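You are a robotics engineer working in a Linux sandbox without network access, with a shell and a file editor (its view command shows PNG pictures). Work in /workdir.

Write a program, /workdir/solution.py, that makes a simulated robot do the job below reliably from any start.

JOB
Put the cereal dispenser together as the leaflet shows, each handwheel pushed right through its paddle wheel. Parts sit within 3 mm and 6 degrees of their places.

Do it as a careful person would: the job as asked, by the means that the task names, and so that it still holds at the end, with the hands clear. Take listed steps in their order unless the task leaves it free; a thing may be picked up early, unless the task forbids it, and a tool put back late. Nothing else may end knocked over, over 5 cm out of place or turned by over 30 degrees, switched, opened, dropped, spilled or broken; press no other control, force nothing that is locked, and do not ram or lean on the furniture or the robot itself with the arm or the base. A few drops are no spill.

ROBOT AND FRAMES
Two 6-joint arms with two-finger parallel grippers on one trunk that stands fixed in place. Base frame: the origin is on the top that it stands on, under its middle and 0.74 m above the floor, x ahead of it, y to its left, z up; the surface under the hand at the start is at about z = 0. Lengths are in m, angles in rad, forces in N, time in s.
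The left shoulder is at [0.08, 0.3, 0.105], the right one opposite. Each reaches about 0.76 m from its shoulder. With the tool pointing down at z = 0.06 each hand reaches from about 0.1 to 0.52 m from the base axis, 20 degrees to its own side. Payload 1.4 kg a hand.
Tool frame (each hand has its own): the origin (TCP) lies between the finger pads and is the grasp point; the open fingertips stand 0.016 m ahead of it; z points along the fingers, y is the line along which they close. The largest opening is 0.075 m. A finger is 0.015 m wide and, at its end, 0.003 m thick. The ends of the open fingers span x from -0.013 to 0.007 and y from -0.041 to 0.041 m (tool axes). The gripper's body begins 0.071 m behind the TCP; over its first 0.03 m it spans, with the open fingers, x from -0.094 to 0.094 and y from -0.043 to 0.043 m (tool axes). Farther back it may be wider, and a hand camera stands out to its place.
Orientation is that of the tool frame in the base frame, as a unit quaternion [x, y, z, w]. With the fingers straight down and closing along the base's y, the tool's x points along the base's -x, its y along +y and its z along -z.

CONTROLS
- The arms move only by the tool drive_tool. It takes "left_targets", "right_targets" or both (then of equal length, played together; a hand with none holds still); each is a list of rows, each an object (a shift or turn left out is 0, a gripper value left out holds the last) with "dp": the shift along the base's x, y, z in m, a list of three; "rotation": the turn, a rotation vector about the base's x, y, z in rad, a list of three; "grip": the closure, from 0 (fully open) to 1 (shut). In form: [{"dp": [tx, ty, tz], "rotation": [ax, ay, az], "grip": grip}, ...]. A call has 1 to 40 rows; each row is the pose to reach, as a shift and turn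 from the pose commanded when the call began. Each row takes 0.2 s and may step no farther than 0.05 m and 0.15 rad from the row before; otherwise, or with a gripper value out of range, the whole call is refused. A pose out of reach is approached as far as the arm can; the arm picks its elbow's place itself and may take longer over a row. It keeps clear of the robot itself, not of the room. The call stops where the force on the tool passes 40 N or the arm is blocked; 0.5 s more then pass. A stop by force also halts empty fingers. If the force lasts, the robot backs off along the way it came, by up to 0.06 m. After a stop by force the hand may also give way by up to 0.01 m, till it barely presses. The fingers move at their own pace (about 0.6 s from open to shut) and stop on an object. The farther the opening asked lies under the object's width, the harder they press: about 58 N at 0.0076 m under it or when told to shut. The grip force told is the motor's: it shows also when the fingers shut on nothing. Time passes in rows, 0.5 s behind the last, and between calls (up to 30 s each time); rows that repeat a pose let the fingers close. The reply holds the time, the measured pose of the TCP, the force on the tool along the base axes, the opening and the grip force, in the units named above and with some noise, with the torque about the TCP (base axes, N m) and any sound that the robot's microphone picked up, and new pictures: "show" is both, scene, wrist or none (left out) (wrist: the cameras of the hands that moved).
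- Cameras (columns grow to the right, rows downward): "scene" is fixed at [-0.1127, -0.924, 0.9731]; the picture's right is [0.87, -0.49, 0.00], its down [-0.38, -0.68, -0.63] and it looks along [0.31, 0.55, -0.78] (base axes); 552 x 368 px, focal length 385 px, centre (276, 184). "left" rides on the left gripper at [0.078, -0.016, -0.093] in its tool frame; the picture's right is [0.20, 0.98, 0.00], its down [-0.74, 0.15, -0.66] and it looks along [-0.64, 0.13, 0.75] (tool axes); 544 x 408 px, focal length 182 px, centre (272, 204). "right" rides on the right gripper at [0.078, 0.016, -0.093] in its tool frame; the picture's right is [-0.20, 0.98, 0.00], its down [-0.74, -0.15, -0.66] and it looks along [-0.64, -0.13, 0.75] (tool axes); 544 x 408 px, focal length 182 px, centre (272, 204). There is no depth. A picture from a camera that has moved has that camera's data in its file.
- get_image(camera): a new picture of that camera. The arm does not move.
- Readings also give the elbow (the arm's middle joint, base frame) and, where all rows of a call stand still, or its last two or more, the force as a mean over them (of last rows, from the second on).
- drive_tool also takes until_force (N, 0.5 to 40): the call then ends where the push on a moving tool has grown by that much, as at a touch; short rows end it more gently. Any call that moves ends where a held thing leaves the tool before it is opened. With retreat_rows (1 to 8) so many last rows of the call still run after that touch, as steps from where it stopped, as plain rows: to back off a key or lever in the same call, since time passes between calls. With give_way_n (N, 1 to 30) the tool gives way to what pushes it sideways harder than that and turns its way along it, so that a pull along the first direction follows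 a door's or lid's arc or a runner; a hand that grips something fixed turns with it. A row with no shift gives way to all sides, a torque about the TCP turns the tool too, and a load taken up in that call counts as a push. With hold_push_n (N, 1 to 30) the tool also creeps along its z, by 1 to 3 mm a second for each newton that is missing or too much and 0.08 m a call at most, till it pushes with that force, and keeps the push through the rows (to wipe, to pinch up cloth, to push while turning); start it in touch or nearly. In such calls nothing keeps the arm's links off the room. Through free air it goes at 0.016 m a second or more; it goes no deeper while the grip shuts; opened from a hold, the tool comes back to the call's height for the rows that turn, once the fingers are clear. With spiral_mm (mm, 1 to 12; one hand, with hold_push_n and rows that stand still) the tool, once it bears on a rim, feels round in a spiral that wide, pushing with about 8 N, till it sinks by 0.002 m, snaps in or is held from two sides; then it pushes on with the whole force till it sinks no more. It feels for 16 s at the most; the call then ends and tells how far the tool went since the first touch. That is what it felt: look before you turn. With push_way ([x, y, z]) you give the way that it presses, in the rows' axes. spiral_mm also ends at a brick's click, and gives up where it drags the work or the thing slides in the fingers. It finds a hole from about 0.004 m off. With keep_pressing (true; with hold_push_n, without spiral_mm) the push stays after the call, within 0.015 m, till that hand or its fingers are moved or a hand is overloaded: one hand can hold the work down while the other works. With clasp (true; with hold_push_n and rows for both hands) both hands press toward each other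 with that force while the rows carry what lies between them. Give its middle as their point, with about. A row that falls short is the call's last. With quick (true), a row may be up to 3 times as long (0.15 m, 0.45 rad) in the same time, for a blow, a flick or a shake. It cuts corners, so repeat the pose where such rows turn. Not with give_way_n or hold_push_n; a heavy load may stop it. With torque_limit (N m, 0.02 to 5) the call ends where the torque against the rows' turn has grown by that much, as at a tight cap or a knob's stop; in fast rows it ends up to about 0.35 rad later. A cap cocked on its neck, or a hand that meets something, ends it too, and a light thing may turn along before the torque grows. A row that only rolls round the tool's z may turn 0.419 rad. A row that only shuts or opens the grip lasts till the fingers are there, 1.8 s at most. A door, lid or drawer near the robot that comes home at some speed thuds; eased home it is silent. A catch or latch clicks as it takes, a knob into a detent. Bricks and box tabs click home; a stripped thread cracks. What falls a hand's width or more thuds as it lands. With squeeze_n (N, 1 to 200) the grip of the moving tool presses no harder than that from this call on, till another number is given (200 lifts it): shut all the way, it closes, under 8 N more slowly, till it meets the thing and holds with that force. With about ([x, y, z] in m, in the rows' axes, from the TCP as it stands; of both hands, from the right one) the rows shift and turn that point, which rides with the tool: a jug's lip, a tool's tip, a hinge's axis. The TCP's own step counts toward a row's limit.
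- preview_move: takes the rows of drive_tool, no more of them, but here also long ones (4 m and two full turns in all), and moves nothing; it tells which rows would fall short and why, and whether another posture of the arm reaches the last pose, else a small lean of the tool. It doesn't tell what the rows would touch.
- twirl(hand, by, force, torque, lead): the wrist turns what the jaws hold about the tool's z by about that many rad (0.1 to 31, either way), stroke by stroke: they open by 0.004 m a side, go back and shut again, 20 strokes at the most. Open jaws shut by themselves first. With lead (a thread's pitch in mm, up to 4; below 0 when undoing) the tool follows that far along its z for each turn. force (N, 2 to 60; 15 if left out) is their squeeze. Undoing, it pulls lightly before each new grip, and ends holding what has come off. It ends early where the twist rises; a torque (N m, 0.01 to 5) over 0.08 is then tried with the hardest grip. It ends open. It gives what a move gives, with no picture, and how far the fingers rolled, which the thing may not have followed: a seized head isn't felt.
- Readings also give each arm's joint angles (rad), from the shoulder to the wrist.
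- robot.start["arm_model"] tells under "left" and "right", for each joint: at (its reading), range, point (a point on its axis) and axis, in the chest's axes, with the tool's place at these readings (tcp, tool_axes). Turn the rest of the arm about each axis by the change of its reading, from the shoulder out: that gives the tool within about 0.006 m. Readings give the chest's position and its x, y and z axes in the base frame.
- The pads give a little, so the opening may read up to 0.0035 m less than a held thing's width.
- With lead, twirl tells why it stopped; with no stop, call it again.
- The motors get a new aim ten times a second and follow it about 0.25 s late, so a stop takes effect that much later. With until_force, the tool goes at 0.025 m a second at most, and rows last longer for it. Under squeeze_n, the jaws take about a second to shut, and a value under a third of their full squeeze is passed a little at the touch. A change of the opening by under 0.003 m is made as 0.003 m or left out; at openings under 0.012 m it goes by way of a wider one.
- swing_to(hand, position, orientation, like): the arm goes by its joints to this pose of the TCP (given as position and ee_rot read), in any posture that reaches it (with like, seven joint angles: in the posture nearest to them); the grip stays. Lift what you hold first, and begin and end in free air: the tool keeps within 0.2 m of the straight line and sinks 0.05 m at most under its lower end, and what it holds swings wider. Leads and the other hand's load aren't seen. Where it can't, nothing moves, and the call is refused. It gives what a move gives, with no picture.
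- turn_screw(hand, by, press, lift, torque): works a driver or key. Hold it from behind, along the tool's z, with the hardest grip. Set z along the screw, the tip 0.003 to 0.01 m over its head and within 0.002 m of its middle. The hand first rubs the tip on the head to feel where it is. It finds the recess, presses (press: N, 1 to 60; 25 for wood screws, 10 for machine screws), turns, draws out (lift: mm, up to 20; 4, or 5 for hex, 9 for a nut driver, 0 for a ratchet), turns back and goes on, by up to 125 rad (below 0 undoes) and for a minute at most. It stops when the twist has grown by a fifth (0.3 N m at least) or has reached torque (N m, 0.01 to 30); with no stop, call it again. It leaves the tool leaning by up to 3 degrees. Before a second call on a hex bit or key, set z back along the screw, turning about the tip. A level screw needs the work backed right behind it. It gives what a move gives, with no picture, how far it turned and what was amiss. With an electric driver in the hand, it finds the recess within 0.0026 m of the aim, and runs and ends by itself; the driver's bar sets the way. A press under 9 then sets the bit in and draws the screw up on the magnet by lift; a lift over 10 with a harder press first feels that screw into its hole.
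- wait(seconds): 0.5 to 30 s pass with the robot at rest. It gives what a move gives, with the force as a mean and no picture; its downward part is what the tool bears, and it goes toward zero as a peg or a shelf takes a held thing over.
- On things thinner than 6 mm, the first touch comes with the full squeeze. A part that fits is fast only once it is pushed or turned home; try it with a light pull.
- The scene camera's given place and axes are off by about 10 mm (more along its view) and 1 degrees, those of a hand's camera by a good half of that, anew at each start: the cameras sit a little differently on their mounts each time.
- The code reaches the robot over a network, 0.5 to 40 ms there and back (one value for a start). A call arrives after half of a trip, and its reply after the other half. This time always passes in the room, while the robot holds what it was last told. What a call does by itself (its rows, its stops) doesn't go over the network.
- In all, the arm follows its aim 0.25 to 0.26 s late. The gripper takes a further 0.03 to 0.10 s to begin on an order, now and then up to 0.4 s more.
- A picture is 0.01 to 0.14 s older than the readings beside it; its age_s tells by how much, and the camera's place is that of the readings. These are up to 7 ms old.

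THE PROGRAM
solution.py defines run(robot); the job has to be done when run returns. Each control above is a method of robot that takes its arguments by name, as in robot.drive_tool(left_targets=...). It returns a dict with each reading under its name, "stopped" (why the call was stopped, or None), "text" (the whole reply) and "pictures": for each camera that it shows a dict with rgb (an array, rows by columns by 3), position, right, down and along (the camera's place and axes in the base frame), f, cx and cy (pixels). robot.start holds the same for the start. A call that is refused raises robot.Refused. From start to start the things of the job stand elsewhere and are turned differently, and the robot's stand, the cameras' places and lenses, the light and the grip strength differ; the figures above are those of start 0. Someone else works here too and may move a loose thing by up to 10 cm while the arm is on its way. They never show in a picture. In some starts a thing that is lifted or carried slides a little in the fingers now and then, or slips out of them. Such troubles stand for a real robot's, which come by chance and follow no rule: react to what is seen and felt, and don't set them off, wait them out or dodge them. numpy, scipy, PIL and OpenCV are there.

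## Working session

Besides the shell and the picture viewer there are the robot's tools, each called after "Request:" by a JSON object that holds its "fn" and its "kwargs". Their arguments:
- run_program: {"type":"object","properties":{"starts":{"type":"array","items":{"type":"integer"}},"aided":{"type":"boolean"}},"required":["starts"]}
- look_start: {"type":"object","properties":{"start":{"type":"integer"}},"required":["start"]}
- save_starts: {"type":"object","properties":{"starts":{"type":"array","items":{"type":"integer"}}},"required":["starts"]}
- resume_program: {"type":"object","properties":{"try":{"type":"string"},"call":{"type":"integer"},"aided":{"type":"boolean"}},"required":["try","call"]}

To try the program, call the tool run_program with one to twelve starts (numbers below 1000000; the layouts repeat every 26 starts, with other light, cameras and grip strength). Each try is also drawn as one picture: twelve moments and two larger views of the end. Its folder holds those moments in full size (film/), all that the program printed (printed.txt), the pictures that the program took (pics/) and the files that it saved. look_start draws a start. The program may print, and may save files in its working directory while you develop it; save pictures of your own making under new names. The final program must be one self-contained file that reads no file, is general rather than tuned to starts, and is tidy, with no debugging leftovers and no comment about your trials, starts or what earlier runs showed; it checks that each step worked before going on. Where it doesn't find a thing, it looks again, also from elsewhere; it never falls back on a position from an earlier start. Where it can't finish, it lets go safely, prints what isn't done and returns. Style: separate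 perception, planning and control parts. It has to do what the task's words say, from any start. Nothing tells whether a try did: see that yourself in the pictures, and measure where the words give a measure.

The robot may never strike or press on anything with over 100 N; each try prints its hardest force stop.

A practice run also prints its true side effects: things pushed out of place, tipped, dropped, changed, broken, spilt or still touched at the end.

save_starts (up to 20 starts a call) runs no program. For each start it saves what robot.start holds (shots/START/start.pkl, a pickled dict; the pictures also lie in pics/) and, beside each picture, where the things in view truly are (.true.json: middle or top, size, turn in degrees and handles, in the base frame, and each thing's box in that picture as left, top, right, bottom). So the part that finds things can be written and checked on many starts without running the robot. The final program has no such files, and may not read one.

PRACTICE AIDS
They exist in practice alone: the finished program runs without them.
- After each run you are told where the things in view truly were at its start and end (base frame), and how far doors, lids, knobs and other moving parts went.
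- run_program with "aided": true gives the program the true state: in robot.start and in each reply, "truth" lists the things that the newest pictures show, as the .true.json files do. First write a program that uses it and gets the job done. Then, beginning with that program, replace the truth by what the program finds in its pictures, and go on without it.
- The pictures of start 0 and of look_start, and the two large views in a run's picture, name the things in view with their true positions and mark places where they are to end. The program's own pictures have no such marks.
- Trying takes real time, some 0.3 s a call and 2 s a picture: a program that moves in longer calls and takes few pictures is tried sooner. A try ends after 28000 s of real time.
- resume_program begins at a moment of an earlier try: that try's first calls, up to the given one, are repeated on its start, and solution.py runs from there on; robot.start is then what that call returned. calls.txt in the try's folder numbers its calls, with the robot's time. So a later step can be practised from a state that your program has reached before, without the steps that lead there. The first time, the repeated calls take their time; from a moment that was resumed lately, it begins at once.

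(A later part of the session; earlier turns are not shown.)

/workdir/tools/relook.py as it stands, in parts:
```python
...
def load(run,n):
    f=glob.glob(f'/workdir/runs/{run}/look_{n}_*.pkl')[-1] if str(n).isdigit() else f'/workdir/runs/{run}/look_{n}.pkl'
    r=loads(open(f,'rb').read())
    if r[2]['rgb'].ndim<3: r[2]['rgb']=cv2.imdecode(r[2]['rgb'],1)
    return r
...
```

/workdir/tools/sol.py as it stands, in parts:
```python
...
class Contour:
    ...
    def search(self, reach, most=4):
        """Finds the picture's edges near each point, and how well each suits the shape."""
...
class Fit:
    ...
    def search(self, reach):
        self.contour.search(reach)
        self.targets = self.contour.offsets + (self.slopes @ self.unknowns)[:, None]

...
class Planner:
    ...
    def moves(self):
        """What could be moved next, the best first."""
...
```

```bash
cd /workdir; sed -n 1,215p src/k_plan.py; cat src/m_control.py
```

```text
# ======================================================================================
# Planning: how to hold a part
# ======================================================================================

LEAST_GAP, LEAST_ROOM, LIFT = 5 * MM, 0.06, 0.025 * UP


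class Place:
    """A pose for a part, with the way along which it comes out and the parts that it sits on or in."""

    def __init__(self, pose, way=LIFT, supports=()):
        self.pose, self.way, self.supports = pose, way, tuple(supports)


class Hold:
    """A way for a hand to hold a part at a place. The empty hand comes and goes by the shift back."""

    def __init__(self, hand, grasp, place, tool, back, cost):
        self.hand, self.grasp, self.place, self.tool, self.back, self.cost = hand, grasp, place, tool, back, cost


def reaches(world, hand, kind, place, grasps, taking):
    """The tool poses of each grasp's variants at a place (or a stack of them), and how awkward each is."""
    slants = kind.slants_at(place.pose) if taking and not place.supports else np.zeros(1)
    tips = at(z=14) @ turned(rot_x(slants)) @ at(z=-14)
    variants = kind.symmetries[:, None] @ np.array([g.pose for g in grasps])[:, None, None] @ tips
    tools = place.pose[..., None, None, None, :, :] @ variants
    q, lifted = (joints_for(hand, pose) for pose in (tools, shifted(tools, place.way)))
    spare = np.minimum(world.tools[hand].spare(q), world.tools[hand].spare(lifted))
    costs = (np.array([g.cost for g in grasps])[:, None, None] + np.abs(slants) / (8 * DEG)
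             + 2 * ramp(spare, 0.25, LEAST_ROOM) ** 2 + 0.6 * (q[..., 4] - np.pi / 2) ** 2 + 0.05 * q[..., 5] ** 2)
    for failed, gravity in world.setbacks:
        unlike = (apart(tools, failed.tool) / 0.03) ** 2 + (angle_between(tools, failed.tool) / (20 * DEG)) ** 2
        costs += (failed.hand == hand) * gravity * np.exp(-unlike)
    costs[(spare < LEAST_ROOM * min(grasps[0].margins, world.caution)) | (tools[..., 2, 2] > -0.2)] = np.inf
    return tools.reshape(tools.shape[:-4] + (-1, 4, 4)), costs.reshape(costs.shape[:-2] + (-1,))


def holds(world, hand, part, place, room, grasps, taking):
    """The best hold for each of the grasps that the hand can use at a place. The room has the part there."""
    found = {}
    if not grasps:
        return found
    tools, costs = reaches(world, hand, part.kind, place, grasps, taking)
    openings = np.array([g.opening if taking else g.release() for g in grasps])
    top = carry(place.pose, part.kind.skin)[:, 2].max()
    for opening in set(openings):
        which, variant = np.nonzero(np.isfinite(costs) & (openings == opening)[:, None])
        if not len(which):
            continue
        tool, body = tools[which, variant], Body(world.tools[hand], room, opening)
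        rise = np.maximum(top - carry(tool, [[0, 0, 0.016]])[:, :, 2], 0) + 0.012
        backs = [rise * UP, rise * tool[:, :3, 2] / np.minimum(tool[:, 2:3, 2], -0.5)]
        if part.kind.tipped(place.pose):
            backs.append(0 * rise + 0.04 * place.pose[:3, 2] + 0.015 * UP)
        for back in backs:
            q = joints_for(hand, np.stack([shifted(tool, shift) for shift in (0, back / 2, back, place.way / 2, place.way)]))
            gap = body.clearance(q.reshape(-1, 6), (part,) + place.supports).reshape(5, -1).min(0)
            spare = body.spare(q[2])
            total = costs[which, variant] + 3 * ramp(gap, 0.012, LEAST_GAP) ** 2 + ramp(spare, 0.15, 0.03)
            for k in np.flatnonzero((gap > LEAST_GAP * min(grasps[0].margins, world.caution)) & (spare > 0.03)):
                grasp = grasps[which[k]]
                if grasp not in found or total[k] < found[grasp].cost:
                    found[grasp] = Hold(hand, grasp, place, tool[k], back[k], total[k])
    return found


# ======================================================================================
# Planning: the leaflet's steps, and what to move next
# ======================================================================================

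GENTLY, FIRMLY = ((2.2, 2.5), (3.4, 2.5), (4.6, 2.5)), ((2, 4), (3.5, 5))
SHAFT_AIMS = np.array([(0, 0, 1), (2.2, 0, 1), (-2.2, 0, 1), (0, 0, 3), (4, 0, 1.5), (-4, 0, 1.5), (0, 0, -1.2)]) * MM
PUSH_OPENING, RUN_UP, STAND_OFF = 9 * MM, 14 * MM, 36 * MM


class Seat:
    """Where a part belongs on its support. It comes in against the way, engaging over the last depth of it.

    Till it is snug, the hand feels round in spirals, each with a radius and an aim beyond the seat; a part that has
    none is set between rails. The hand lets go if no more than the slack is left. A leaning tool aims ahead by the
    lead, as it sags under a load and gives way when it presses. All is in millimetres. As a part may perch on the
    rim of a shallow seat, it takes two views to tell that it sits right there.
    """

    def __init__(self, part, support, local, way, depth, feels=GENTLY, snug=3.0, slack=4.0, lead=0.0):
        self.part, self.support, self.local = part, support, local
        self.way, self.depth, self.feels = (np.array(size) * MM for size in (way, depth, feels))
        self.snug, self.slack, self.lead = snug * MM, slack * MM, lead * MM
        self.shallow, self.sideways, self.railed = depth < 10, way[1] != 0, not feels
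        self.views, self.attempts, self.sound = 1 + (self.shallow and not self.railed), 0, False
        self.play = spread((1, 1, 0.4), (0.4, 15 if "wheel" in part.name else 0.4, 0.07 / part.kind.radius))

    def taken(self):
        return self.support is None or self.part.parent is self.support.part

    def upset(self):
        """Whether the support has been pushed out of true, as a light one is by a shaft that misses its hole."""
        return self.sideways and self.support.part.belied

    def pose(self, site=None):
        """The pose as the parts under it stand now, or with the stand at another site."""
        if self.support is None:
            return self.part.pose() if site is None else site
        real = site is None and self.support.taken()
        return (self.support.part.pose() if real else self.support.pose(site)) @ self.local

    def direction(self):
        return self.pose()[:3, :3] @ unit(self.way)

    def pose_at(self, gap):
        return shifted(self.pose(), gap * self.direction())

    def stages(self):
        """Gaps to reach in turn, past the rim and home, each with its feels and the shortfalls that are snug and enough."""
        beyond, snug, enough = np.array((4, 1.2, 3) if self.shallow else (7, 2.8, 3.5)) * MM
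        return (self.depth - beyond, self.feels, snug, enough), (0.0, self.feels, self.snug, self.slack)

    def across(self, radii, angles):
        """Shifts across the way."""
        return np.stack([radii * np.cos(angles), radii * np.sin(angles)], -1) @ np.linalg.svd(self.direction()[None])[2][1:]

    def next_aim(self):
        """Where to try next: the middle now and then, else each side in turn. A shaft aims high, as its hole can only rise."""
        self.attempts += 1
        if self.sideways:
            return self.pose()[:3, :3] @ SHAFT_AIMS[(self.attempts - 1) % len(SHAFT_AIMS)]
        return self.across((self.attempts % 4 != 1) * 2.4 * MM, 2.3 * self.attempts)

    def spiral(self, middle, inner, outer):
        """Poses that go once round a pose, ever wider and back to it; on a shallow seat they turn to and fro as well."""
        count = int(3.5 * (inner + outer) / (1.5 * MM)) + 2
        shifts = self.across(np.r_[np.linspace(inner, outer, count), outer / 2, 0], np.r_[np.linspace(0, 7, count), 7.5, 0])
        wiggles = self.shallow * 3 * DEG * np.r_[np.sin(0.9 * np.arange(count + 1)), 0]
        return shifted(middle @ turned(rot_z(wiggles)), shifts)

    def off_centre(self):
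        """How far the play of the parts under it has shifted the seat sideways."""
        return (self.pose() - self.pose(self.place().supports[-1].pose()))[:3, 3] * [1, 1, 0]

    def misfit(self, gap):
        """How far the part's leading end is off its pose at that gap: across the way at most, and along it."""
        skin, along = self.part.kind.skin, self.direction()
        heights = skin @ unit(self.way)
        leading = skin[heights < heights.min() + 8 * MM]
        errors = carry(self.part.pose(), leading) - carry(self.pose_at(gap), leading)
        return norm(errors - np.outer(errors @ along, along)).max(), (np.mean(errors @ along) + np.max(errors @ along)) / 2

    def fault(self):
        """How far the part sits off its seat, as a share of what can be told from a fit; a wheel may have any spin."""
        error = offset(self.local, self.part.local)
        error[4] *= "wheel" not in self.part.name
        error[:2] *= 0.6 if self.shallow else 1
        perched = self.misfit(0.0)[1] / (0.5 * self.depth) if self.shallow else 0.0
        return max(norm(error[:3]) / (3 * MM), norm(error[3:]) / (6 * DEG), perched)

    def place(self, site=None):
        pose, supports, seat = self.pose(site), [], self.support
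        while seat:
            supports, seat = supports + [seat.part], seat.support
        return Place(pose, pose[:3, :3] @ self.way, supports)


def touching(hand, seat, tools):
    """Shifts tool poses along a handwheel's axis till the nearly shut fingers just touch its knob."""
    balls, face = gripper_balls(hand, PUSH_OPENING)[:FINGER_COUNT], KNOB_FACE * MM
    x, y, z = np.moveaxis(carry(inverse(seat.pose()) @ tools, balls[:, :3]), -1, 0)
    deepest = np.max(y + balls[:, 3], -1, where=np.hypot(x, z) < KNOB_RADIUS * MM + balls[:, 3] / 2, initial=face)
    return shifted(tools, (deepest - face)[..., None] * seat.direction())


def leaflet_seats(world):
    """The seats in the leaflet's order; the stand's x runs from its orange label to its green one."""
    def twins(name):
        return sorted(world.named(name), key=lambda part: carry(inverse(stand.part.pose()), part.middle())[0])

    def coloured(name):
        return world.named("orange " + name) + world.named("green " + name)

    stand = Seat(world.named("stand")[0], None, at(), (0, 0, 0), 0)
    tray = Seat(world.named("tray")[0], stand, at(z=16), (0, 0, 20), 5, (), 3, 8)
    bridge = Seat(world.named("bridge")[0], stand, at(z=116), (0, 0, 29), 20)
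    chutes = [Seat(part, bridge, at(x, 0, -10), (0, 0, 25), 16) for part, x in zip(twins("chute"), (-WINDOW_X, WINDOW_X))]
    paddles = [Seat(part, chute, at(z=51), (0, 0, 42), 22) for part, chute in zip(twins("paddle wheel"), chutes)]
    wheels = [Seat(part, chute, at(0, -10.3, HOLE_Z), (0, -70, 0), 61, FIRMLY, 2.8, 10)
              for part, chute in zip(coloured("handwheel"), chutes)]
    hoppers = [Seat(part, chute, at(z=60), (0, 0, 17), 6, GENTLY, 2.5, 3, 2.5) for part, chute in zip(twins("hopper"), chutes)]
    lids = [Seat(part, hopper, at(z=123), (0, 0, 16), 7, GENTLY, 2.5, 3, -2.5) for part, hopper in zip(coloured("lid"), hoppers)]
    return [tray, bridge] + chutes + paddles + wheels + hoppers + lids


class Move:
    """Taking a part and putting it on its seat or, with none, on the table, where the onward hold takes it again."""

    def __init__(self, part, take, put, seat=None, onward=None):
        self.part, self.take, self.put, self.seat, self.onward = part, take, put, seat, onward
        self.cost = take.cost + put.cost


PARKED = {"left": posture("left", 65 * DEG, np.array(0.25), np.array(0.23), 25 * DEG),
          "right": posture("right", -95 * DEG, np.array(0.3), np.array(0.23), 25 * DEG)}
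SITES = frame(np.mgrid[0.28:0.345:0.015, -0.34:-0.11:0.02, 0:1].reshape(3, -1, 1).transpose(1, 2, 0),
              rot_z(np.array([-98, -90, -82]) * DEG)).reshape(-1, 4, 4)
LOOKOUTS = np.array([  # distance from the shoulder's axis, height, pitch
    (140, 180, 15), (200, 200, 20), (280, 190, 10), (360, 190, 10), (250, 300, 40), (350, 300, 35), (280, 380, 60)]) * [MM, MM, DEG]
TABLE_SPOTS = np.mgrid[0.1:0.45:0.02, -0.8:0.38:0.02, 0:1].reshape(3, -1, 1).transpose(1, 2, 0)
UNREACHABLE, MOST_MOVES, SPACING = 12.0, 4, 0.016


def other(hand):
    return "left" if hand == "right" else "right"




# ======================================================================================
# Control: moving an arm and its fingers
# ======================================================================================

TREMOR = np.array([1.3, 1.0, -1.0, 1.0, 1.0, 1.0])
ROW_SHIFT, ROW_TURN, MOST_ROWS, STOP_GAP, LIGHTENING = 0.048, 0.145, 40, 1.2 * DEG, 3.0


class Trouble(Exception):
    """Something did not work as planned; the gravity tells how much that speaks against trying it the same way again."""

    gravity = 1.8


class Change(Trouble):
    """A thing has moved or slipped, so the plan no longer holds."""

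    gravity = 0.6


class Cramped(Trouble):
    """A row came too near the robot itself, or a joint's stop."""


class DeadEnd(Exception):
    """The job cannot be finished."""


def dead_bands(q):
    """How far each joint's aim has to lead before it moves; shoulder and elbow stick more as they bear more."""
    upper = UPPER_ARM * np.sin(q[..., 1])
    fore = (rot_y(q[..., 1] + q[..., 2] - np.pi / 2) @ FOREARM)[..., 0]
    bands = np.zeros(q.shape) + [0.4, 0.45, 0.75, 1.42, 1.0, 0.78]
    bands[..., 1] += np.abs(4.5 * upper + 3.0 * fore + 0.1)
    bands[..., 2] += np.abs(2.1 * fore)
    return bands * DEG


def paced(q, durations):
    """Resamples postures so that each step lasts one row; the durations of the given steps are in rows."""
    clock = np.r_[0, np.cumsum(durations + 1e-9)]
    ticks = np.linspace(0, clock[-1], int(np.ceil(clock[-1])) + 1)[1:]
    return np.stack([np.interp(ticks, clock, joint) for joint in q.T], 1)


class Arm:
    """Drives one arm to true poses. Its aim is the posture last commanded, as the motors read it."""

    def __init__(self, robot, world, hand):
        self.robot, self.world, self.hand, self.tool = robot, world, hand, world.tools[hand]
        self.aim, self.reply, self.vigour = self.tool.q.copy(), robot.start, np.ones(6)

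    def send(self, rows, grip=None):
        base, poses = tool_pose(self.hand, self.aim), tool_pose(self.hand, rows)
        targets = [{"dp": (pose[:3, 3] - base[:3, 3]).tolist(), "rotation": rot_log(pose[:3, :3] @ base[:3, :3].T).tolist()}
                   for pose in poses]
        if grip is not None:
            targets[0]["grip"] = float(np.clip(1 - grip / WIDEST, 0, 1))
        try:
            self.reply = self.robot.drive_tool(**{self.hand + "_targets": targets})
        except self.robot.Refused as refusal:
            raise Trouble(f"a move was refused: {refusal}") from refusal
        self.world.note(self.reply)
        self.aim = self.tool.q.copy()
        if self.reply["stopped"]:
            raise Trouble(f"the {self.hand} arm {self.reply['stopped']}")
        if "short by" in self.reply["text"]:
            raise Cramped(f"the {self.hand} arm does not reach there")
        self.aim = rows[-1].copy()

    def readings_for(self, pose):
        """The joints' readings for a true pose. Where a joint is at its stop, the tool leans rather than leave its place."""
        q, error = joints_for(self.hand, pose) - self.tool.misreading(), self.tool.misreading()
        free = (q > LOWER + STOP_GAP) & (q < UPPER - STOP_GAP)
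        q = np.clip(q, LOWER + STOP_GAP, UPPER - STOP_GAP)
        for _ in range(0 if free.all() else 4):
            reached, weights = tool_pose(self.hand, q + error), 1 / spread(1, 3)
            slopes = jacobian(self.hand, q + error, reached)[:, free] * weights[:, None]
            q[free] += np.linalg.lstsq(slopes, offset(reached, pose) * weights, rcond=1e-3)[0]
        return q

    def drive(self, rows, grip=None):
        """Runs through postures, as the motors read them, with more rows where a step is too long."""
        steps, rows = [], np.clip(rows, LOWER + STOP_GAP, UPPER - STOP_GAP)
        for a, b in zip([self.aim, *rows], rows):
            poses = tool_pose(self.hand, np.array([a, b]))
            count = int(max(apart(*poses) / ROW_SHIFT, angle_between(*poses) / ROW_TURN)) + 1
            steps += list(np.linspace(a, b, count + 1)[1:])
        for chunk in np.array_split(np.array(steps), (len(steps) - 1) // MOST_ROWS + 1):
            self.send(chunk, grip)

    def trembling(self, rows, tail, strength=1.0):
        """Adds the small to and fro that frees the joints from their friction, dying away over the tail."""
        sizes = strength * np.r_[np.full(len(rows), 1.65), np.linspace(1.95, 1.05, tail), 0]
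        rows = np.concatenate([rows, np.repeat(rows[-1:], tail + 1, 0)])
        return rows + (sizes * (-1) ** np.arange(len(rows)))[:, None] * TREMOR * self.vigour * dead_bands(rows)

    def learn_from_rest(self):
        """In free air and after a tremor the arm should rest where it is aimed; a joint that stuck needs more vigour."""
        errors = self.tool.q - self.aim
        self.vigour = np.clip(self.vigour + 0.15 * ramp(np.abs(errors), 0.25 * DEG, 0.5 * DEG) - 0.03, 0.95, 1.35)
        self.aim += errors * (0.6 + 0.35 * ramp(np.abs(errors), 1 * DEG, 2.5 * DEG))

    def travel(self, path, body, grip=None, settle=False):
        """Follows true postures, slower where little room is left and toward the ends."""
        q = dense(path, 0.006)
        poses = tool_pose(self.hand, q)
        turns_by = angle_between(poses[1:], poses[:-1])
        strides = np.maximum(apart(poses[1:], poses[:-1]), 0.2 * turns_by)
        gone = np.cumsum(strides)
        speeds = np.minimum(np.clip(0.8 * body.clearance(q[1:]), 0.011, 0.04), 0.01 + 0.6 * np.minimum(gone, gone[-1] - gone))
        rows = paced(q, np.maximum(strides / speeds, np.maximum(turns_by, np.abs(np.diff(q, axis=0)).max(1)) / 0.125))
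        lead = 0.8 * dead_bands(rows) * np.tanh(np.diff(rows, axis=0, prepend=q[:1]) / 0.006)
        rows = rows - self.tool.misreading()
        self.drive(np.concatenate([rows + lead, self.trembling(rows[-1:], 7) if settle else rows[-1:] + lead[-1:]]), grip)
        self.aim = np.clip(self.aim, self.tool.q - 3 * DEG, self.tool.q + 3 * DEG)
        if settle:
            self.learn_from_rest()

    def glide(self, targets, step=4 * MM, tail=8, free=True):
        """Moves the tool straight through true poses, freed from friction."""
        poses = [self.tool.pose()]
        for target in targets:
            start = poses[-1]
            count = int(max(apart(start, target), 0.12 * angle_between(start, target)) / step) + 1
            poses += [blend(start, target, share) for share in np.linspace(0, 1, count + 1)[1:]]
        rows = np.array([self.readings_for(pose) for pose in poses[1:]])
        lead = 0.2 * dead_bands(rows) * np.tanh(np.diff(rows, axis=0, prepend=self.tool.q[None]) / 0.006)
        lead[-1] = 0
        try:
            self.drive(self.trembling(rows + lead, tail))
        except Cramped:
            self.drive(self.trembling(rows[np.argmin(norm(rows - self.aim)):], tail, 0.45))
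        if free:
            if apart(self.tool.pose(), poses[-1]) > 6 * MM and norm(self.reply[self.hand + "_contact_force"]) > 12:
                raise Trouble(f"the {self.hand} hand has met something")
            self.learn_from_rest()

    def sweep(self, poses):
        """Leads the tool through true poses that lie close together, one for each row."""
        self.drive(self.trembling(joints_for(self.hand, poses) - self.tool.misreading(), 2))

    def haul(self, path):
        """Moves the tool along true poses against a drag, aiming ahead by what the soft joints give, and lifting a little."""
        lead, rise, k = np.zeros(6), 0.0, 0
        for _ in range(len(path) + 18):
            self.drive(np.linspace(self.aim, self.readings_for(shifted(path[k], rise * UP)) + lead, 4)[1:])
            force, behind = self.reply[self.hand + "_contact_force"], apart(self.tool.pose(), path[k])
            lead = np.clip(lead + 0.8 * (self.readings_for(path[k]) - self.tool.q), -30 * DEG, 30 * DEG)
            rise += 0.6 * MM * (force[2] + LIGHTENING)
            if (k == len(path) - 1 and behind < 5 * MM) or norm(force) > 30:
                break
            k = min(k + (behind < 0.012), len(path) - 1)

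    def relax(self):
        count = int(np.abs(self.aim - self.tool.q).max() / (3 * DEG)) + 1
        self.drive(np.linspace(self.aim, self.tool.q, count + 1)[1:])

    def grip(self, opening):
        self.send(self.aim[None], opening)
```

```bash
cd /workdir; export OMP_NUM_THREADS=1 OPENBLAS_NUM_THREADS=1; cat > /tmp/t.py <<'E'
import pickle,glob,collections,re
f=open('/workdir/runs/086_start383/moves.pkl','rb')
while True:
    try: n,kw,r=pickle.load(f)
    except EOFError: break
    if n in (478,479,480): print(n,r['text']); print(list(r)); 
c=collections.Counter()
for p in sorted(glob.glob('/workdir/runs/08[36]*/moves.pkl')):
    f=open(p,'rb')
    while True:
        try: n,kw,r=pickle.load(f)
        except EOFError: break
        for l in r['text'].split('\n'):
            if not l.startswith(('left_','right_','chest','t:','truth')):
                c[re.sub(r'[-\d.]+','#',l)[:110]]+=1
                if re.search('thud|heard|sound|click|microphone',l): print(p[-24:-10],n,l[:200])
for k,v in c.most_common(30): print(v,k)
E
python3 /tmp/t.py
```

```text
478 t: 1022.6
left_position: [0.1692, 0.5245, 0.2228]
left_ee_rot: [-0.54, 0.814, 0.098, 0.189]
left_contact_force: [-0.3, -0.2, -0.5]
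left_torque: [0.04, 0.06, 0.01]
left_finger_gap: 0.0559
left_grip_force: 0.1
left_joint angles: [-1.148, -0.237, 0.0, 1.649, 1.304, 1.536, 0.03]
left_elbow: [0.043, 0.2621, 0.362]
right_position: [0.3002, -0.2669, 0.289]
right_ee_rot: [-0.056, 0.938, 0.044, 0.338]
right_contact_force: [-0.3, -2.5, -0.4]
right_torque: [-0.04, -0.02, 0.11]
right_finger_gap: 0.0027
right_grip_force: 54.9
right_joint angles: [0.096, -0.384, 0.0, 1.548, 1.283, 1.511, -0.002]
right_elbow: [-0.018, -0.3081, 0.35]
right joints allow a turn about the tool's z of: [2.094, -2.269]
chest position: [0.0002, -0.0, 0.105]
chest axes: [[1.0, 0.0, 0.0], [0.0, 1.0, 0.0], [0.0, 0.0, 1.0]]
['stopped', 'text', 't', 'left_position', 'left_ee_rot', 'left_contact_force', 'left_torque', 'left_finger_gap', 'left_grip_force', 'left_joint angles', 'left_elbow', 'right_position', 'right_ee_rot', 'right_contact_force', 'right_torque', 'right_finger_gap', 'right_grip_force', 'right_joint angles', 'right_elbow', "right joints allow a turn about the tool's z of", 'chest position', 'chest axes']
479 t: 1027.2
left_position: [0.1691, 0.5245, 0.2228]
left_ee_rot: [-0.54, 0.814, 0.098, 0.189]
left_contact_force: [-0.1, 0.5, -0.1]
left_torque: [0.08, 0.06, -0.02]
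left_finger_gap: 0.0559
left_grip_force: 0.1
left_joint angles: [-1.148, -0.237, 0.0, 1.649, 1.304, 1.534, 0.031]
left_elbow: [0.043, 0.2621, 0.362]
right_position: [0.3012, -0.2669, 0.2893]
right_ee_rot: [-0.053, 0.94, 0.043, 0.335]
right_contact_force: [-0.5, -0.6, 1.3]
right_torque: [-0.07, 0.09, 0.04]
right_finger_gap: 0.0027
right_grip_force: 55.1
right_joint angles: [0.098, -0.374, 0.0, 1.538, 1.29, 1.517, 0.005]
right_elbow: [-0.0159, -0.3072, 0.3509]
right joints allow a turn about the tool's z of: [2.094, -2.269]
chest position: [0.0002, -0.0, 0.105]
chest axes: [[1.0, 0.0, 0.0], [0.0, 1.0, 0.0], [0.0, 0.0, 1.0]]
['stopped', 'text', 't', 'left_position', 'left_ee_rot', 'left_contact_force', 'left_torque', 'left_finger_gap', 'left_grip_force', 'left_joint angles', 'left_elbow', 'right_position', 'right_ee_rot', 'right_contact_force', 'right_torque', 'right_finger_gap', 'right_grip_force', 'right_joint angles', 'right_elbow', "right joints allow a turn about the tool's z of", 'chest position', 'chest axes']
480 t: 1032.7
left_position: [0.1691, 0.5244, 0.2229]
left_ee_rot: [-0.54, 0.815, 0.097, 0.188]
left_contact_force: [0.0, -0.8, 0.0]
left_torque: [0.05, 0.01, -0.04]
left_finger_gap: 0.0559
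left_grip_force: 0.1
left_joint angles: [-1.148, -0.237, 0.0, 1.649, 1.304, 1.534, 0.031]
left_elbow: [0.043, 0.2621, 0.362]
right_position: [0.302, -0.2673, 0.2853]
right_ee_rot: [-0.046, 0.942, 0.039, 0.331]
right_contact_force: [1.6, 1.6, 1.7]
right_torque: [-0.05, 0.08, -0.07]
right_finger_gap: 0.0027
right_grip_force: 55.2
right_joint angles: [0.103, -0.372, 0.0, 1.552, 1.285, 1.529, 0.017]
right_elbow: [-0.0161, -0.3081, 0.351]
right joints allow a turn about the tool's z of: [2.094, -2.269]
chest position: [0.0002, -0.0, 0.105]
chest axes: [[1.0, 0.0, 0.0], [0.0, 1.0, 0.0], [0.0, 0.0, 1.0]]
['stopped', 'text', 't', 'left_position', 'left_ee_rot', 'left_contact_force', 'left_torque', 'left_finger_gap', 'left_grip_force', 'left_joint angles', 'left_elbow', 'right_position', 'right_ee_rot', 'right_contact_force', 'right_torque', 'right_finger_gap', 'right_grip_force', 'right_joint angles', 'right_elbow', "right joints allow a turn about the tool's z of", 'chest position', 'chest axes']
s/086_start383 477 heard: thud, thud, thud
s/086_start383 517 heard: thud
6369 right joints allow a turn about the tool's z of: [#, #]
1594 left joints allow a turn about the tool's z of: [#, #]
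655 head pan, tilt: [#, #]
555 stops so far: #, the hardest at # N
10 left hand out of reach, approached as far as the arm can: row # (row #: the arm would meet the robot's body; s
2 stopped in row # (right hand): the held thing left the tool; the commanded pose is now the measured one
2 stopped in row # (right hand): the force on the tool passed its limit at # N (the readings are from after the 
1 the right forearm leant on something, up to # N
1 heard: thud, thud, thud
1 heard: thud
```

```bash
cd /workdir; grep -n thud src/*; cat src/f_world.py; cat src/g_sight.py
```

```text
# ======================================================================================
# Perception: what is believed about the arms, the cameras and the parts (a Kalman filter)
# ======================================================================================

class Belief:
    """The joint covariance of the errors of everything that is estimated."""

    def __init__(self):
        self.covariance, self.members = np.zeros((0, 0)), []

    def enrol(self, member, deviations):
        start = len(self.covariance)
        self.covariance = np.pad(self.covariance, (0, len(deviations)))
        self.members.append(member)
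        slots = slice(start, len(self.covariance))
        self.covariance[slots, slots] = np.diag(deviations ** 2)
        return slots

    def change(self, slots, mapping, added):
        self.covariance[slots] = mapping @ self.covariance[slots]
        self.covariance[:, slots] = self.covariance[:, slots] @ mapping.T
        self.covariance[slots, slots] += added

    def doubt(self, twists, floor):
        return twists @ self.covariance @ twists.T + np.diag(floor ** 2)

    def learn(self, twists, fit, floor):
        weights, pull = fit.likelihood()
        gain = self.covariance @ twists.T @ np.linalg.inv(np.eye(6) + weights @ self.doubt(twists, floor))
        self.covariance -= gain @ weights @ twists @ self.covariance
        self.covariance = (self.covariance + self.covariance.T) / 2
        change = gain @ pull
        for member in self.members:
            member.correct(change[member.slots])


class Node:
    """A pose that is estimated relative to its parent, or to the robot's base if it has none."""

    def __init__(self, belief, parent, local, deviations):
        self.belief, self.parent, self.local = belief, parent, local
        self.slots = belief.enrol(self, deviations)

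    def pose(self):
        return self.local if self.parent is None else self.parent.pose() @ self.local

    def twists(self):
        """The twist of this pose, in its own axes, for each of the belief's errors."""
        if self.parent is None:
            out = np.zeros((6, len(self.belief.covariance)))
        else:
            out = adjoint(inverse(self.local)) @ self.parent.twists()
        out[:, self.slots] += np.eye(6)
        return out

    def correct(self, change):
        self.local = nudged(self.local, change)

    def looseness(self, deviations):
        """The covariance of a doubt given in the parent's axes; what a tool holds turns about the fingers."""
        back = inverse(self.local)
        root = adjoint(back if isinstance(self.parent, Tool) else turned(back[:3, :3])) * deviations
        return root @ root.T

    def loosen(self, deviations, kept=1.0):
        self.belief.change(self.slots, kept * np.eye(6), self.looseness(deviations))

    def put(self, parent, local, deviations):
        self.parent, self.local = parent, local
        self.loosen(deviations, kept=0.0)


class Tool:
    """Where a tool truly is: its joints read wrong by a fixed part and by one that changes with posture."""

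    FIXED = np.array([1.5, 1.5, 1.5, 1.8, 1.8, 2.5]) * DEG
    CHANGING = np.array([0.2, 0.3, 0.3, 0.35, 0.35, 0.35]) * DEG

    def __init__(self, belief, hand, q, opening):
        self.belief, self.hand, self.q, self.opening = belief, hand, q, opening
        self.errors = np.zeros(12)
        self.slots = belief.enrol(self, np.r_[self.FIXED, self.CHANGING])

    def misreading(self):
        return self.errors[:6] + self.errors[6:]

    def joints(self):
        return self.q + self.misreading()

    def pose(self):
        return tool_pose(self.hand, self.joints())

    def spare(self, q):
        """The joints' room in a true posture; their stops go by the readings."""
        return joint_room(q - self.misreading())

    def twists(self):
        out = np.zeros((6, len(self.belief.covariance)))
        out[:, self.slots] = np.tile(jacobian(self.hand, self.joints(), self.pose()), 2)
        return out

    def correct(self, change):
        self.errors += change

    def moved(self, q, opening):
        kept = np.exp(-min(0.02, 4 * norm(q - self.q)) - norm(q - self.q) / 1.2)
        self.errors[6:] *= kept
        changing = slice(self.slots.start + 6, self.slots.stop)
        self.belief.change(changing, kept * np.eye(6), np.diag(self.CHANGING ** 2 * (1 - kept ** 2)))
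        self.q, self.opening = q, opening


class Part(Node):
    """A part of the dispenser. Its parent is the tool that holds it or the part that it sits on."""

    def __init__(self, belief, name, kind):
        super().__init__(belief, None, at(), np.zeros(6))
        self.name, self.kind, self.known = name, kind, False
        self.misses = self.sightings = self.credit = self.holes_seen = self.times_moved = 0
        self.grasp = self.home = None
        self.fallen = self.belied = self.suspect = False

    def held(self):
        return isinstance(self.parent, Tool)

    def seated(self):
        return isinstance(self.parent, Part)

    def middle(self):
        return carry(self.pose(), self.kind.middle)

    def lay(self, pose, shift, turn):
        """Believes the part to lie on the table, within that many millimetres and degrees."""
        self.put(None, pose, spread((shift, shift, 0.3), (0.3, 0.3, turn)))
        self.known, self.misses = True, 0

    def sit(self, support, home, play):
        """Believes the part to sit in its place on another one, which may have shifted a little as it went in."""
        self.put(support, home, play)
        self.home, self.known, self.misses = home, True, 0
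        support.loosen(spread((1, 1, 0), (0, 0, 0.3)))

    def tip(self, edge):
        """Allows for a seated part having been pushed along its y, and tipped over an edge that runs along its x."""
        twist = adjoint(edge)[:, 3] * 2.5 * DEG
        self.loosen(spread((0.7, 1.5, 0), (0, 0, 0.7)))
        self.belief.change(self.slots, np.eye(6), np.outer(twist, twist))

    def settle(self):
        """Believes a seated part to stand upright again. Tells how far it was tipped."""
        error, level = offset(self.home, self.local), np.array([1.0, 1, 0, 0, 0, 1])
        self.local = nudged(self.home, level * error)
        self.belief.change(self.slots, np.diag(level), np.diag(spread(0.3, 0.2) ** 2))
        return norm(error[3:5])

    def unseat(self):
        """Believes the part to hang loosely where it is."""
        self.put(None, self.pose(), spread(2, 2))

    def relabel(self, pose, wanted):
        """Takes that one of its alike orientations which brings the pose nearest to the wanted one."""
        self.turn_axes(self.kind.symmetries[np.argmin(angle_between(pose @ self.kind.symmetries, wanted))])

    def turn_axes(self, turn):
        self.local = self.local @ turn
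        self.belief.change(self.slots, adjoint(inverse(turn)), 0.0)

    def overlaps(self, other):
        points = carry(inverse(other.pose()) @ self.pose(), self.kind.skin)
        low, high = other.kind.skin.min(0) + 4 * MM, other.kind.skin.max(0) - 4 * MM
        return np.mean(np.all((points > low - [0, 0, 0.01]) & (points < high), 1)) > 0.12


def joints_read(reply, hand):
    """The posture as the motors read it; the tool's pose tells it more steadily than the joints' angles."""
    return joints_for(hand, frame(reply[hand + "_position"], Rotation.from_quat(reply[hand + "_ee_rot"]).as_matrix()))


TABLE_LOW, TABLE_HIGH = np.array([-0.06, -0.92]), np.array([0.6, 0.41])
LEAFLET_X, LEAFLET_Y, SPARE_HOPPERS = 0.47, -0.25, 2


def open_table(spots, margin=0.0):
    """Whether places on the table are clear of the robot's trunk and, by the margin, of where the leaflet stands."""
    behind = (spots[..., 0] > LEAFLET_X - margin) & (spots[..., 1] > LEAFLET_Y)
    return np.all((spots > TABLE_LOW) & (spots < TABLE_HIGH), -1) & (norm(spots) > 0.07) & ~behind


class World:
    """Everything that is believed. At first it has room for more hoppers than there are, as they are easily mistaken."""

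    def __init__(self, start):
        self.belief = Belief()
        self.tools = {hand: Tool(self.belief, hand, joints_read(start, hand), start[hand + "_finger_gap"]) for hand in SIDES}
        self.cameras = {"scene": Node(self.belief, None, View(start["pictures"]["scene"]).told_pose, spread((9, 9, 15), 1.0))}
        for hand, tool in self.tools.items():
            mount = inverse(tool.pose()) @ View(start["pictures"][hand]).told_pose
            self.cameras[hand] = Node(self.belief, tool, mount, spread((4.5, 4.5, 7), 0.55))
        chute, paddle, hopper = chute_kind(), paddle_kind(), hopper_kind()
        kinds = [("stand", stand_kind()), ("tray", tray_kind()), ("bridge", bridge_kind())]
        for colour in ("orange", "green"):
            kinds += [("chute", chute), ("paddle wheel", paddle), ("hopper", hopper),
                      (colour + " handwheel", handwheel_kind(colour)), (colour + " lid", lid_kind(colour))]
        self.parts = [Part(self.belief, name, kind) for name, kind in kinds + SPARE_HOPPERS * [("hopper", hopper)]]
        self.rests, self.setbacks, self.bare_spots, self.caution = [], [], [], 1.0

    def note(self, reply):
        for hand, tool in self.tools.items():
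            tool.moved(joints_read(reply, hand), reply[hand + "_finger_gap"])

    def named(self, name):
        return [part for part in self.parts if part.name == name]

    def known(self):
        return [part for part in self.parts if part.known]

    def held(self):
        return [part for part in self.parts if part.held()]

    def bears(self, part):
        return any(other.parent is part for other in self.parts)

    def has_room(self, part):
        """Whether a part on the table would be clear of the other parts where it is believed to lie."""
        others = [other for other in self.known() if other is not part and not other.held() and not other.misses]
        return not any(part.overlaps(other) or other.overlaps(part) for other in others)

    def lose(self, part):
        """Believes a part to have fallen from where it was, with all that it bore."""
        for other in self.parts:
            if other.parent is part:
                self.lose(other)
        part.put(None, part.pose(), spread(50, 30))
        part.known, part.fallen = False, True

    def forget(self, part):
        """Notes that a hand's camera has not found a part where it was believed to lie."""
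        part.known = False
        self.bare_spots.append((part.kind, part.pose()))

    def drop_phantoms(self):
        """A hopper cannot stand in the leaflet, and of two alike parts that seem to lie in one place one has yet to be found."""
        for part in self.named("hopper"):
            if part.known and part.parent is None and not open_table(part.middle()[:2], -0.015):
                self.forget(part)
        for pair in combinations([part for part in self.known() if part.parent is None], 2):
            if pair[0].kind is pair[1].kind and norm(pair[0].middle() - pair[1].middle()) < 0.6 * pair[0].kind.radius:
                min(pair, key=lambda part: part.credit).known = False

    def best_hoppers(self):
        """The two likeliest; one that seems to stand right at the leaflet may be no more than the lines printed on it."""
        merit = lambda part: part.credit * part.known * (1 if open_table(part.middle()[:2], 0.035) else 0.1)
        return sorted(self.named("hopper"), key=merit, reverse=True)[:2]

    def drop_spares(self):
        self.parts = [part for part in self.parts if part.name != "hopper" or part in self.best_hoppers()]

    def missing(self):
        """The parts whose places are not known for sure."""
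        parts = [part for part in self.parts if part.name != "hopper"] + self.best_hoppers()
        return [part for part in parts if not part.known or part.misses and part.parent is None or part.sightings < 1 + part.kind.shape.clear]

    def layout(self):
        return {part: part.pose() for part in self.known() if not part.held()}


# ======================================================================================
# Perception: following and finding the parts in a picture
# ======================================================================================

FIT_FLOOR, FINGER_FLOOR = spread(0.2, 0.12), spread(0.5, 1.0)
STRAYS = {"held": [spread((3, 0.4, 3), (0.7, 5, 0.7)), spread((7, 1, 7), (2.5, 14, 2.5))],
          "lying": [spread((3, 3, 0.3), (0.3, 0.3, 3)), spread((10, 10, 0.3), (0.3, 0.3, 10))],
          "seated": [spread(2, 3), spread(6, 8)]}
ENOUGH_SUPPORT = {"haze": 0.3, "steel": 0.33}


def convincing(fit, strictness=1.0):
    enough = ENOUGH_SUPPORT.get(fit.shape.colour, 0.33) * strictness
    return fit.size >= 14 and fit.support >= enough and not fit.unproven.any()


class Sight:
    """One picture, from the scene camera or a hand's."""

    def __init__(self, world, name, picture):
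        self.world, self.name, self.view, self.camera = world, name, View(picture), world.cameras[name]
        self.tool = world.tools.get(name)
        self.fits = {}

    def seen(self, pose):
        return inverse(self.camera.pose()) @ pose

    def calibrate_mount(self):
        """Learns from the fingers' outline how the camera sits on its gripper; it is least sure along its view."""
        believed, fingers = self.camera.local, finger_shape(self.name, self.tool.opening)
        held = [Screen(part.kind.shape, self.seen(part.pose())) for part in self.world.known() if part.parent is self.tool]
        deviation = np.sqrt(np.diag(self.world.belief.covariance)[self.camera.slots][2])
        tries = []
        for depth in (0, -1.8, 1.8) if deviation > 3 * MM else (0,):
            self.camera.local = believed @ frame(depth * deviation * UP)
            twists = self.tool.twists() - adjoint(self.camera.local) @ self.camera.twists()
            doubt = self.world.belief.doubt(twists, FINGER_FLOOR)
            tries.append((Fit(self.view, fingers, inverse(self.camera.local), doubt, held), self.camera.local, twists))
        fit, local, twists = max(tries, key=lambda entry: entry[0].evidence)
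        self.camera.local = local if convincing(fit, 1.3) else believed
        if convincing(fit, 1.3):
            self.world.belief.learn(twists, fit, FINGER_FLOOR)
        return fit

    def mask_robot(self, cell=4):
        view, balls = self.view, []
        for hand, tool in self.world.tools.items():
            centres, radii = arm_balls(hand, tool.joints(), tool.opening)
            balls += list(np.c_[centres, radii + 9 * MM][-len(LINK_RADII) if hand == self.name else 0:])
            balls += [np.r_[arm_chain(hand, tool.joints())[0][1], 0.075], np.r_[arm_root(hand) - 0.06 * UP, 0.055]]
        centres, radii = carry(self.seen(at()), np.array(balls)[:, :3]), np.array(balls)[:, 3]
        rays = unit(view.rays(np.mgrid[0:view.size[0]:cell, 0:view.size[1]:cell].T + cell / 2)).astype(np.float32)
        along = rays @ centres.T.astype(np.float32)
        touched = (along > 0) & (along ** 2 > norm(centres) ** 2 - radii ** 2) & (norm(centres) > 1.05 * radii)
        depths = np.where(touched, along * rays[..., 2:], 9.0).min(-1).astype(np.float32)
        depths = cv2.resize(depths, view.size, interpolation=cv2.INTER_NEAREST)
        if self.tool:
            gripper = np.zeros(depths.shape, np.uint8)
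            view.paint(gripper, carry(inverse(self.camera.local), finger_shape(self.name, self.tool.opening).triangles), 1)
            depths[cv2.dilate(gripper, np.ones((3, 3), np.uint8)) > 0] = 0
        view.cover_with(depths)

    def in_view(self, part):
        """Roughly how many pixels across the part looks, or 0 if it is out of the picture."""
        middle = carry(self.seen(part.pose()), part.kind.middle)
        slack = np.arcsin(min(part.kind.radius / norm(middle), 1))
        inside = np.all(np.arctan2(np.abs(middle[:2]), middle[2]) < np.arctan(self.view.size / 2 / self.view.f) + slack)
        return 2 * self.view.f * slack * inside

    def screens(self, part):
        mine = carry(self.seen(part.pose()), part.kind.middle)
        found = []
        for other in self.world.known():
            pose = self.seen(other.pose())
            middle = carry(pose, other.kind.middle)
            gap = norm(unit(middle) - unit(mine)) - other.kind.radius / norm(middle) - part.kind.radius / norm(mine)
            if other is not part and gap < 0.1 and not (part.kind.shape.clear and other.kind is part.kind and other.parent is None):
                found.append(Screen(other.kind.shape, pose))
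        return found

    def errors(self, part):
        """The twist of a part against the camera for each of the belief's errors."""
        return part.twists() - adjoint(inverse(self.seen(part.pose()))) @ self.camera.twists()

    def fit(self, part, stray=np.zeros(6), aligned=False):
        doubt = self.world.belief.doubt(self.errors(part), FIT_FLOOR) + part.looseness(stray)
        fit = Fit(self.view, part.kind.shape, self.seen(part.pose()), doubt, self.screens(part), aligned)
        fit.unproven &= not part.seated()
        return fit

    def learn(self, part, fit):
        self.world.belief.learn(self.errors(part), fit, FIT_FLOOR)
        self.fits[part] = fit
        part.credit += fit.evidence
        if self.tool:
            part.misses, part.sightings = 0, part.sightings + 1
        if part.name == "chute" and not part.seated():
            self.check_holes(part)

    def check_holes(self, chute):
        """A chute looks alike from all four sides but for the holes in two walls, which break their even shading."""
        pose = self.seen(chute.pose())
        screens = [Screen(chute.kind.shape, pose)] + self.screens(chute)
        x, z = np.mgrid[-14:15:2, -10:11:2].reshape(2, -1)
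        core, smooth = np.hypot(x, z) < 5, np.c_[x ** 0, x, z, x * x, x * z, z * z]
        for k, turn in enumerate(turns(rot_z, 4)):
            for face, rough, weight in ((29.1, 0.06, 1.0), (25.8, 0.13, 0.4)):
                spots = carry(pose @ turn, np.c_[x, np.full(len(x), face), HOLE_Z + z] * MM)
                shown, pixels = self.view.shows(spots), self.view.pixels(spots)
                for screen in screens:
                    shown[shown] = ~screen.hides(spots[shown])
                sharpness = np.linalg.svd(np.linalg.lstsq(smooth[:, :3], pixels, rcond=None)[0][1:])[1][1]
                if shown[core].all() and shown.mean() > 0.7 and sharpness > 0.22:
                    shades = self.view.sample(self.view.logs, pixels)
                    uneven = norm(shades - smooth @ np.linalg.lstsq(smooth[shown], shades[shown], rcond=None)[0])[core]
                    vote = 2 * ramp(np.log(np.sqrt(np.mean(uneven ** 2)) / rough + 1e-6), -0.6, 0.6) - 1
                    chute.holes_seen += (-1) ** k * vote * weight * min(sharpness / 0.6, 1)
        if chute.holes_seen < 0:
            chute.turn_axes(ACROSS)
            chute.holes_seen *= -1

    def strays(self, part, fit):
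        """Ways in which a part may have moved: its pose against its parent, the doubt of that, and how unlikely it is."""
        here, (near, far) = part.local, STRAYS["held" if part.held() else "seated" if part.parent else "lying"]
        found = [(here, near, 1), (here, far, 2)] + [(part.home, 0.4 * near, 1)] * part.seated()
        if part.held():
            down = unit(-part.parent.pose()[2, :3] * [1, 0, 1])
            found += [(shifted(here, down * slide * MM), 0.4 * near, 1) for slide in (4, 8)]
        if part.held() and not convincing(fit):
            found += [(turned(rot_y(angle * DEG)) @ here, far, 3) for angle in (-50, -25, 25, 50)]
        if fit.support > 0.2 and (part.held() or not part.kind.shape.clear):
            slides = [here @ frame(axis * slide * MM) for axis in np.eye(3)[fit.unproven] for slide in range(-96, 97, 12)]
            fixed = 1 if part.held() else 2
            found += [(pose, near, 2) for pose in slides if abs(pose[fixed, 3] - here[fixed, 3]) < 0.3 * apart(pose, here)]
        return found

    def track_stray(self, part, fit):
        """Takes the part to have moved if that suits the picture clearly better, along the unproven axes if there are any."""
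        merit = (lambda tried: tried.proofs[fit.unproven].min()) if fit.unproven.any() else lambda tried: tried.evidence
        here = part.local
        best, least = (here, np.zeros(6)), max(merit(fit), 0)
        for part.local, stray, unlikely in self.strays(part, fit):
            if part.parent is None and apart(part.local, here) > 0.02 and not self.world.has_room(part):
                continue
            moved = self.fit(part, stray)
            same_size = min(fit.size / max(moved.size, 1), 1) if convincing(fit, 1.15) else 1
            weighed = (same_size * merit(moved) - 1 - 2 * unlikely) / (1 + 0.12 * unlikely)
            if convincing(moved, 1.15) and moved.size > (80 if part.kind.shape.clear else 30) and weighed > least:
                best, least = (part.local, stray), weighed
        part.local = best[0]
        part.loosen(best[1])
        return self.fit(part) if best[1].any() else fit

    def follow(self, part, watched):
        """Corrects the belief by where the part shows. A watched one, or a loose one that fits badly, may have moved."""
        fit = self.fit(part)
        plain, poor = fit.size > 40 and fit.contour.share_seen > 0.45, not convincing(fit, 1.15)
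        if part.seated():
            doubted = watched and (part.suspect or not self.world.bears(part)) and (poor or not part.kind.shape.clear)
        else:
            doubted = watched or plain and poor
        if doubted:
            fit = self.track_stray(part, fit)
        if self.tool:
            part.belied = fit.size > 40 and not convincing(fit, 0.7)
        bound_there = part.seated() and fit.size > 150 if part.kind.shape.clear else part.held()
        if convincing(fit, 0.88 if bound_there else 1.0):
            self.learn(part, fit)
        elif plain:
            part.misses += 1
            part.credit -= 0.2 * fit.size
        return fit

    def unexplained(self, colour, part):
        """The pixels of this colour that belong to neither the robot nor another known part."""
        taken = (self.view.cover < 0.25).astype(np.uint8)
        for other in self.world.known():
            if other is not part and other in self.fits and (other.kind is part.kind or not other.kind.shape.clear):
                self.view.paint(taken, carry(self.seen(other.pose()), other.kind.shape.triangles), 1)
        taken = cv2.dilate(taken, np.ones((5, 5), np.uint8))
        return (self.view.colours[colour] > 0.5) & (taken == 0) & (self.view.cover > 8)

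    def on_table(self, pixels, height):
        pose = self.camera.pose()
        rays = self.view.rays(pixels) @ pose[:3, :3].T
        return pose[:3, 3] + rays * ((height - pose[2, 3]) / np.minimum(rays[..., 2:], -1e-3))

    def seeds(self, part, colour, height):
        """Places at that height over the table where a patch of the colour shows."""
        mask = self.unexplained(colour, part)
        spots = self.on_table(np.c_[columns, rows], height)[:, :2]
        mask[rows, columns] = open_table(spots)
        scale = lambda spot: self.view.f / carry(self.seen(at()), spot)[..., 2].clip(0.05)
        if colour == "haze":
            grid = np.mgrid[0.08:0.57:0.045, -0.8:0.35:0.045, height:1:9].reshape(3, -1).T
            grid = grid[self.view.shows(carry(self.seen(at()), grid)) & (scale(grid) > 270) & open_table(grid[:, :2])]
            pixels = self.view.pixels(carry(self.seen(at()), grid))
            if not len(grid):
                return []
            filled = self.view.sample(cv2.blur(mask.astype(np.float32), (21, 21)), pixels)
            return [grid[k] for k in np.argsort(-filled)[:24] if filled[k] > 0.25]
        _, _, stats, centres = cv2.connectedComponentsWithStats(mask.astype(np.uint8))
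        spots = self.on_table(centres[1:], height)
        areas = stats[1:, cv2.CC_STAT_AREA] / scale(spots) ** 2
        fitting = (areas > 1e-4) & (areas < 6 * part.kind.radius ** 2) & (stats[1:, cv2.CC_STAT_AREA] > 15)
        return [spots[k] for k in np.argsort(-areas) if fitting[k]][:6]

    def guesses(self, part, lies):
        """Poses in which the part might lie by the patches of its colour, the likeliest first."""
        kind, ranked = part.kind, []
        step = np.clip(0.012 / kind.radius, 6 * DEG, 20 * DEG)
        for lie in lies:
            for colour, mark in kind.marks:
                mark = carry(lie, mark)
                for seed in self.seeds(part, colour, mark[2]):
                    distance = carry(self.seen(at()), seed)[2]
                    shifts = shift_grid(np.clip(self.view.f * min(0.5 * kind.radius, 0.03) / distance, 5, 40), 9)
                    best = (0.0, None)
                    for yaw in kind.headings(lie, step):
                        pose = frame(seed - rot_z(yaw) @ mark, rot_z(yaw)) @ lie
                        contour = Contour(self.view, kind.shape, self.seen(pose), [], 50)
                        if contour.share_seen > 0.3 and len(contour.points) > 10:
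                            scores = contour.likeness(shifts) / np.sqrt(contour.length.sum())
                            if scores.max() > best[0]:
                                pixel = self.view.pixels(carry(self.seen(at()), seed)) + shifts[scores.argmax()]
                                best = (scores.max(), shifted(pose, self.on_table(pixel, mark[2]) - seed))
                    if best[1] is not None:
                        ranked.append(best)
        return [pose for _, pose in sorted(ranked, key=lambda guess: -guess[0])]

    def find(self, part, lies):
        """Looks all over the picture for a part that is not where it was believed to be."""
        best, before = None, (part.parent, part.local, part.known, part.misses, self.world.belief.covariance.copy())
        for guess in self.guesses(part, lies)[:2 + len(lies)]:
            part.lay(guess, 8, 6)
            mistaken = not self.tool and any(kind is part.kind and apart(pose, guess) < 0.04 for kind, pose in self.world.bare_spots)
            if not mistaken and self.world.has_room(part):
                fit = self.fit(part, aligned=True)
                likely = convincing(fit, 1.2) and fit.contour.share_seen > 0.3
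                if likely and open_table((self.camera.pose() @ fit.pose)[:2, 3]) and (best is None or fit.evidence > best[0].evidence):
                    best = (fit, guess)
        part.parent, part.local, part.known, part.misses, self.world.belief.covariance = before
        if best:
            part.lay(best[1], 100, 30)
            part.sightings = part.credit = part.holes_seen = 0
            self.learn(part, best[0])
        return best is not None


class Eyes:
    """Takes pictures and keeps the belief about the parts up to date."""

    def __init__(self, robot, world):
        self.robot, self.world, self.views = robot, world, {}

    def would_show(self, hand, tool, parts):
        """How much of each of these parts' edges a hand's camera would see from a tool pose."""
        mount = self.world.cameras[hand].local
        poses = {part: inverse(mount) @ (part.local if part.parent is self.world.tools[hand] else inverse(tool) @ part.pose())
                 for part in self.world.known() if part.parent or part in parts}
        screens = {part: Screen(part.kind.shape, pose) for part, pose in poses.items()}
        return np.array([Contour(self.views[hand], part.kind.shape, poses[part],
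                                 [screens[other] for other in screens if other is not part], 40).length.sum() for part in parts])

    def look(self, camera, watched=()):
        return self.study(camera, self.robot.get_image(camera=camera)["pictures"][camera], watched)

    def study(self, camera, picture, watched=()):
        sight = Sight(self.world, camera, picture)
        if sight.tool:
            sight.calibrate_mount()
        sight.mask_robot()
        self.views[camera] = sight.view
        faint = lambda part: part.kind.shape.colour in ENOUGH_SUPPORT
        for part in sorted(self.world.known(), key=lambda part: (part in watched, faint(part), -sight.in_view(part))):
            if sight.in_view(part) > 15 and (sight.tool or not part.kind.shape.clear):
                sight.follow(part, part in watched)
        absent = set()
        for part in sorted(self.world.parts, key=lambda part: (faint(part), not part.known)):
            if any(other.parent is part for other in sight.fits):
                part.misses = 0
            astray = part.known and part.misses and part.parent is None and part not in sight.fits
            if (astray or not part.known) and (sight.tool or not part.kind.shape.clear):
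                if part.kind in absent or not sight.find(part, part.kind.lies if part.fallen else part.kind.lies[:1]):
                    absent.add(part.kind)
                    if part.known and part.misses > 1 and sight.tool:
                        self.world.forget(part)
        self.world.drop_phantoms()
        return sight
```

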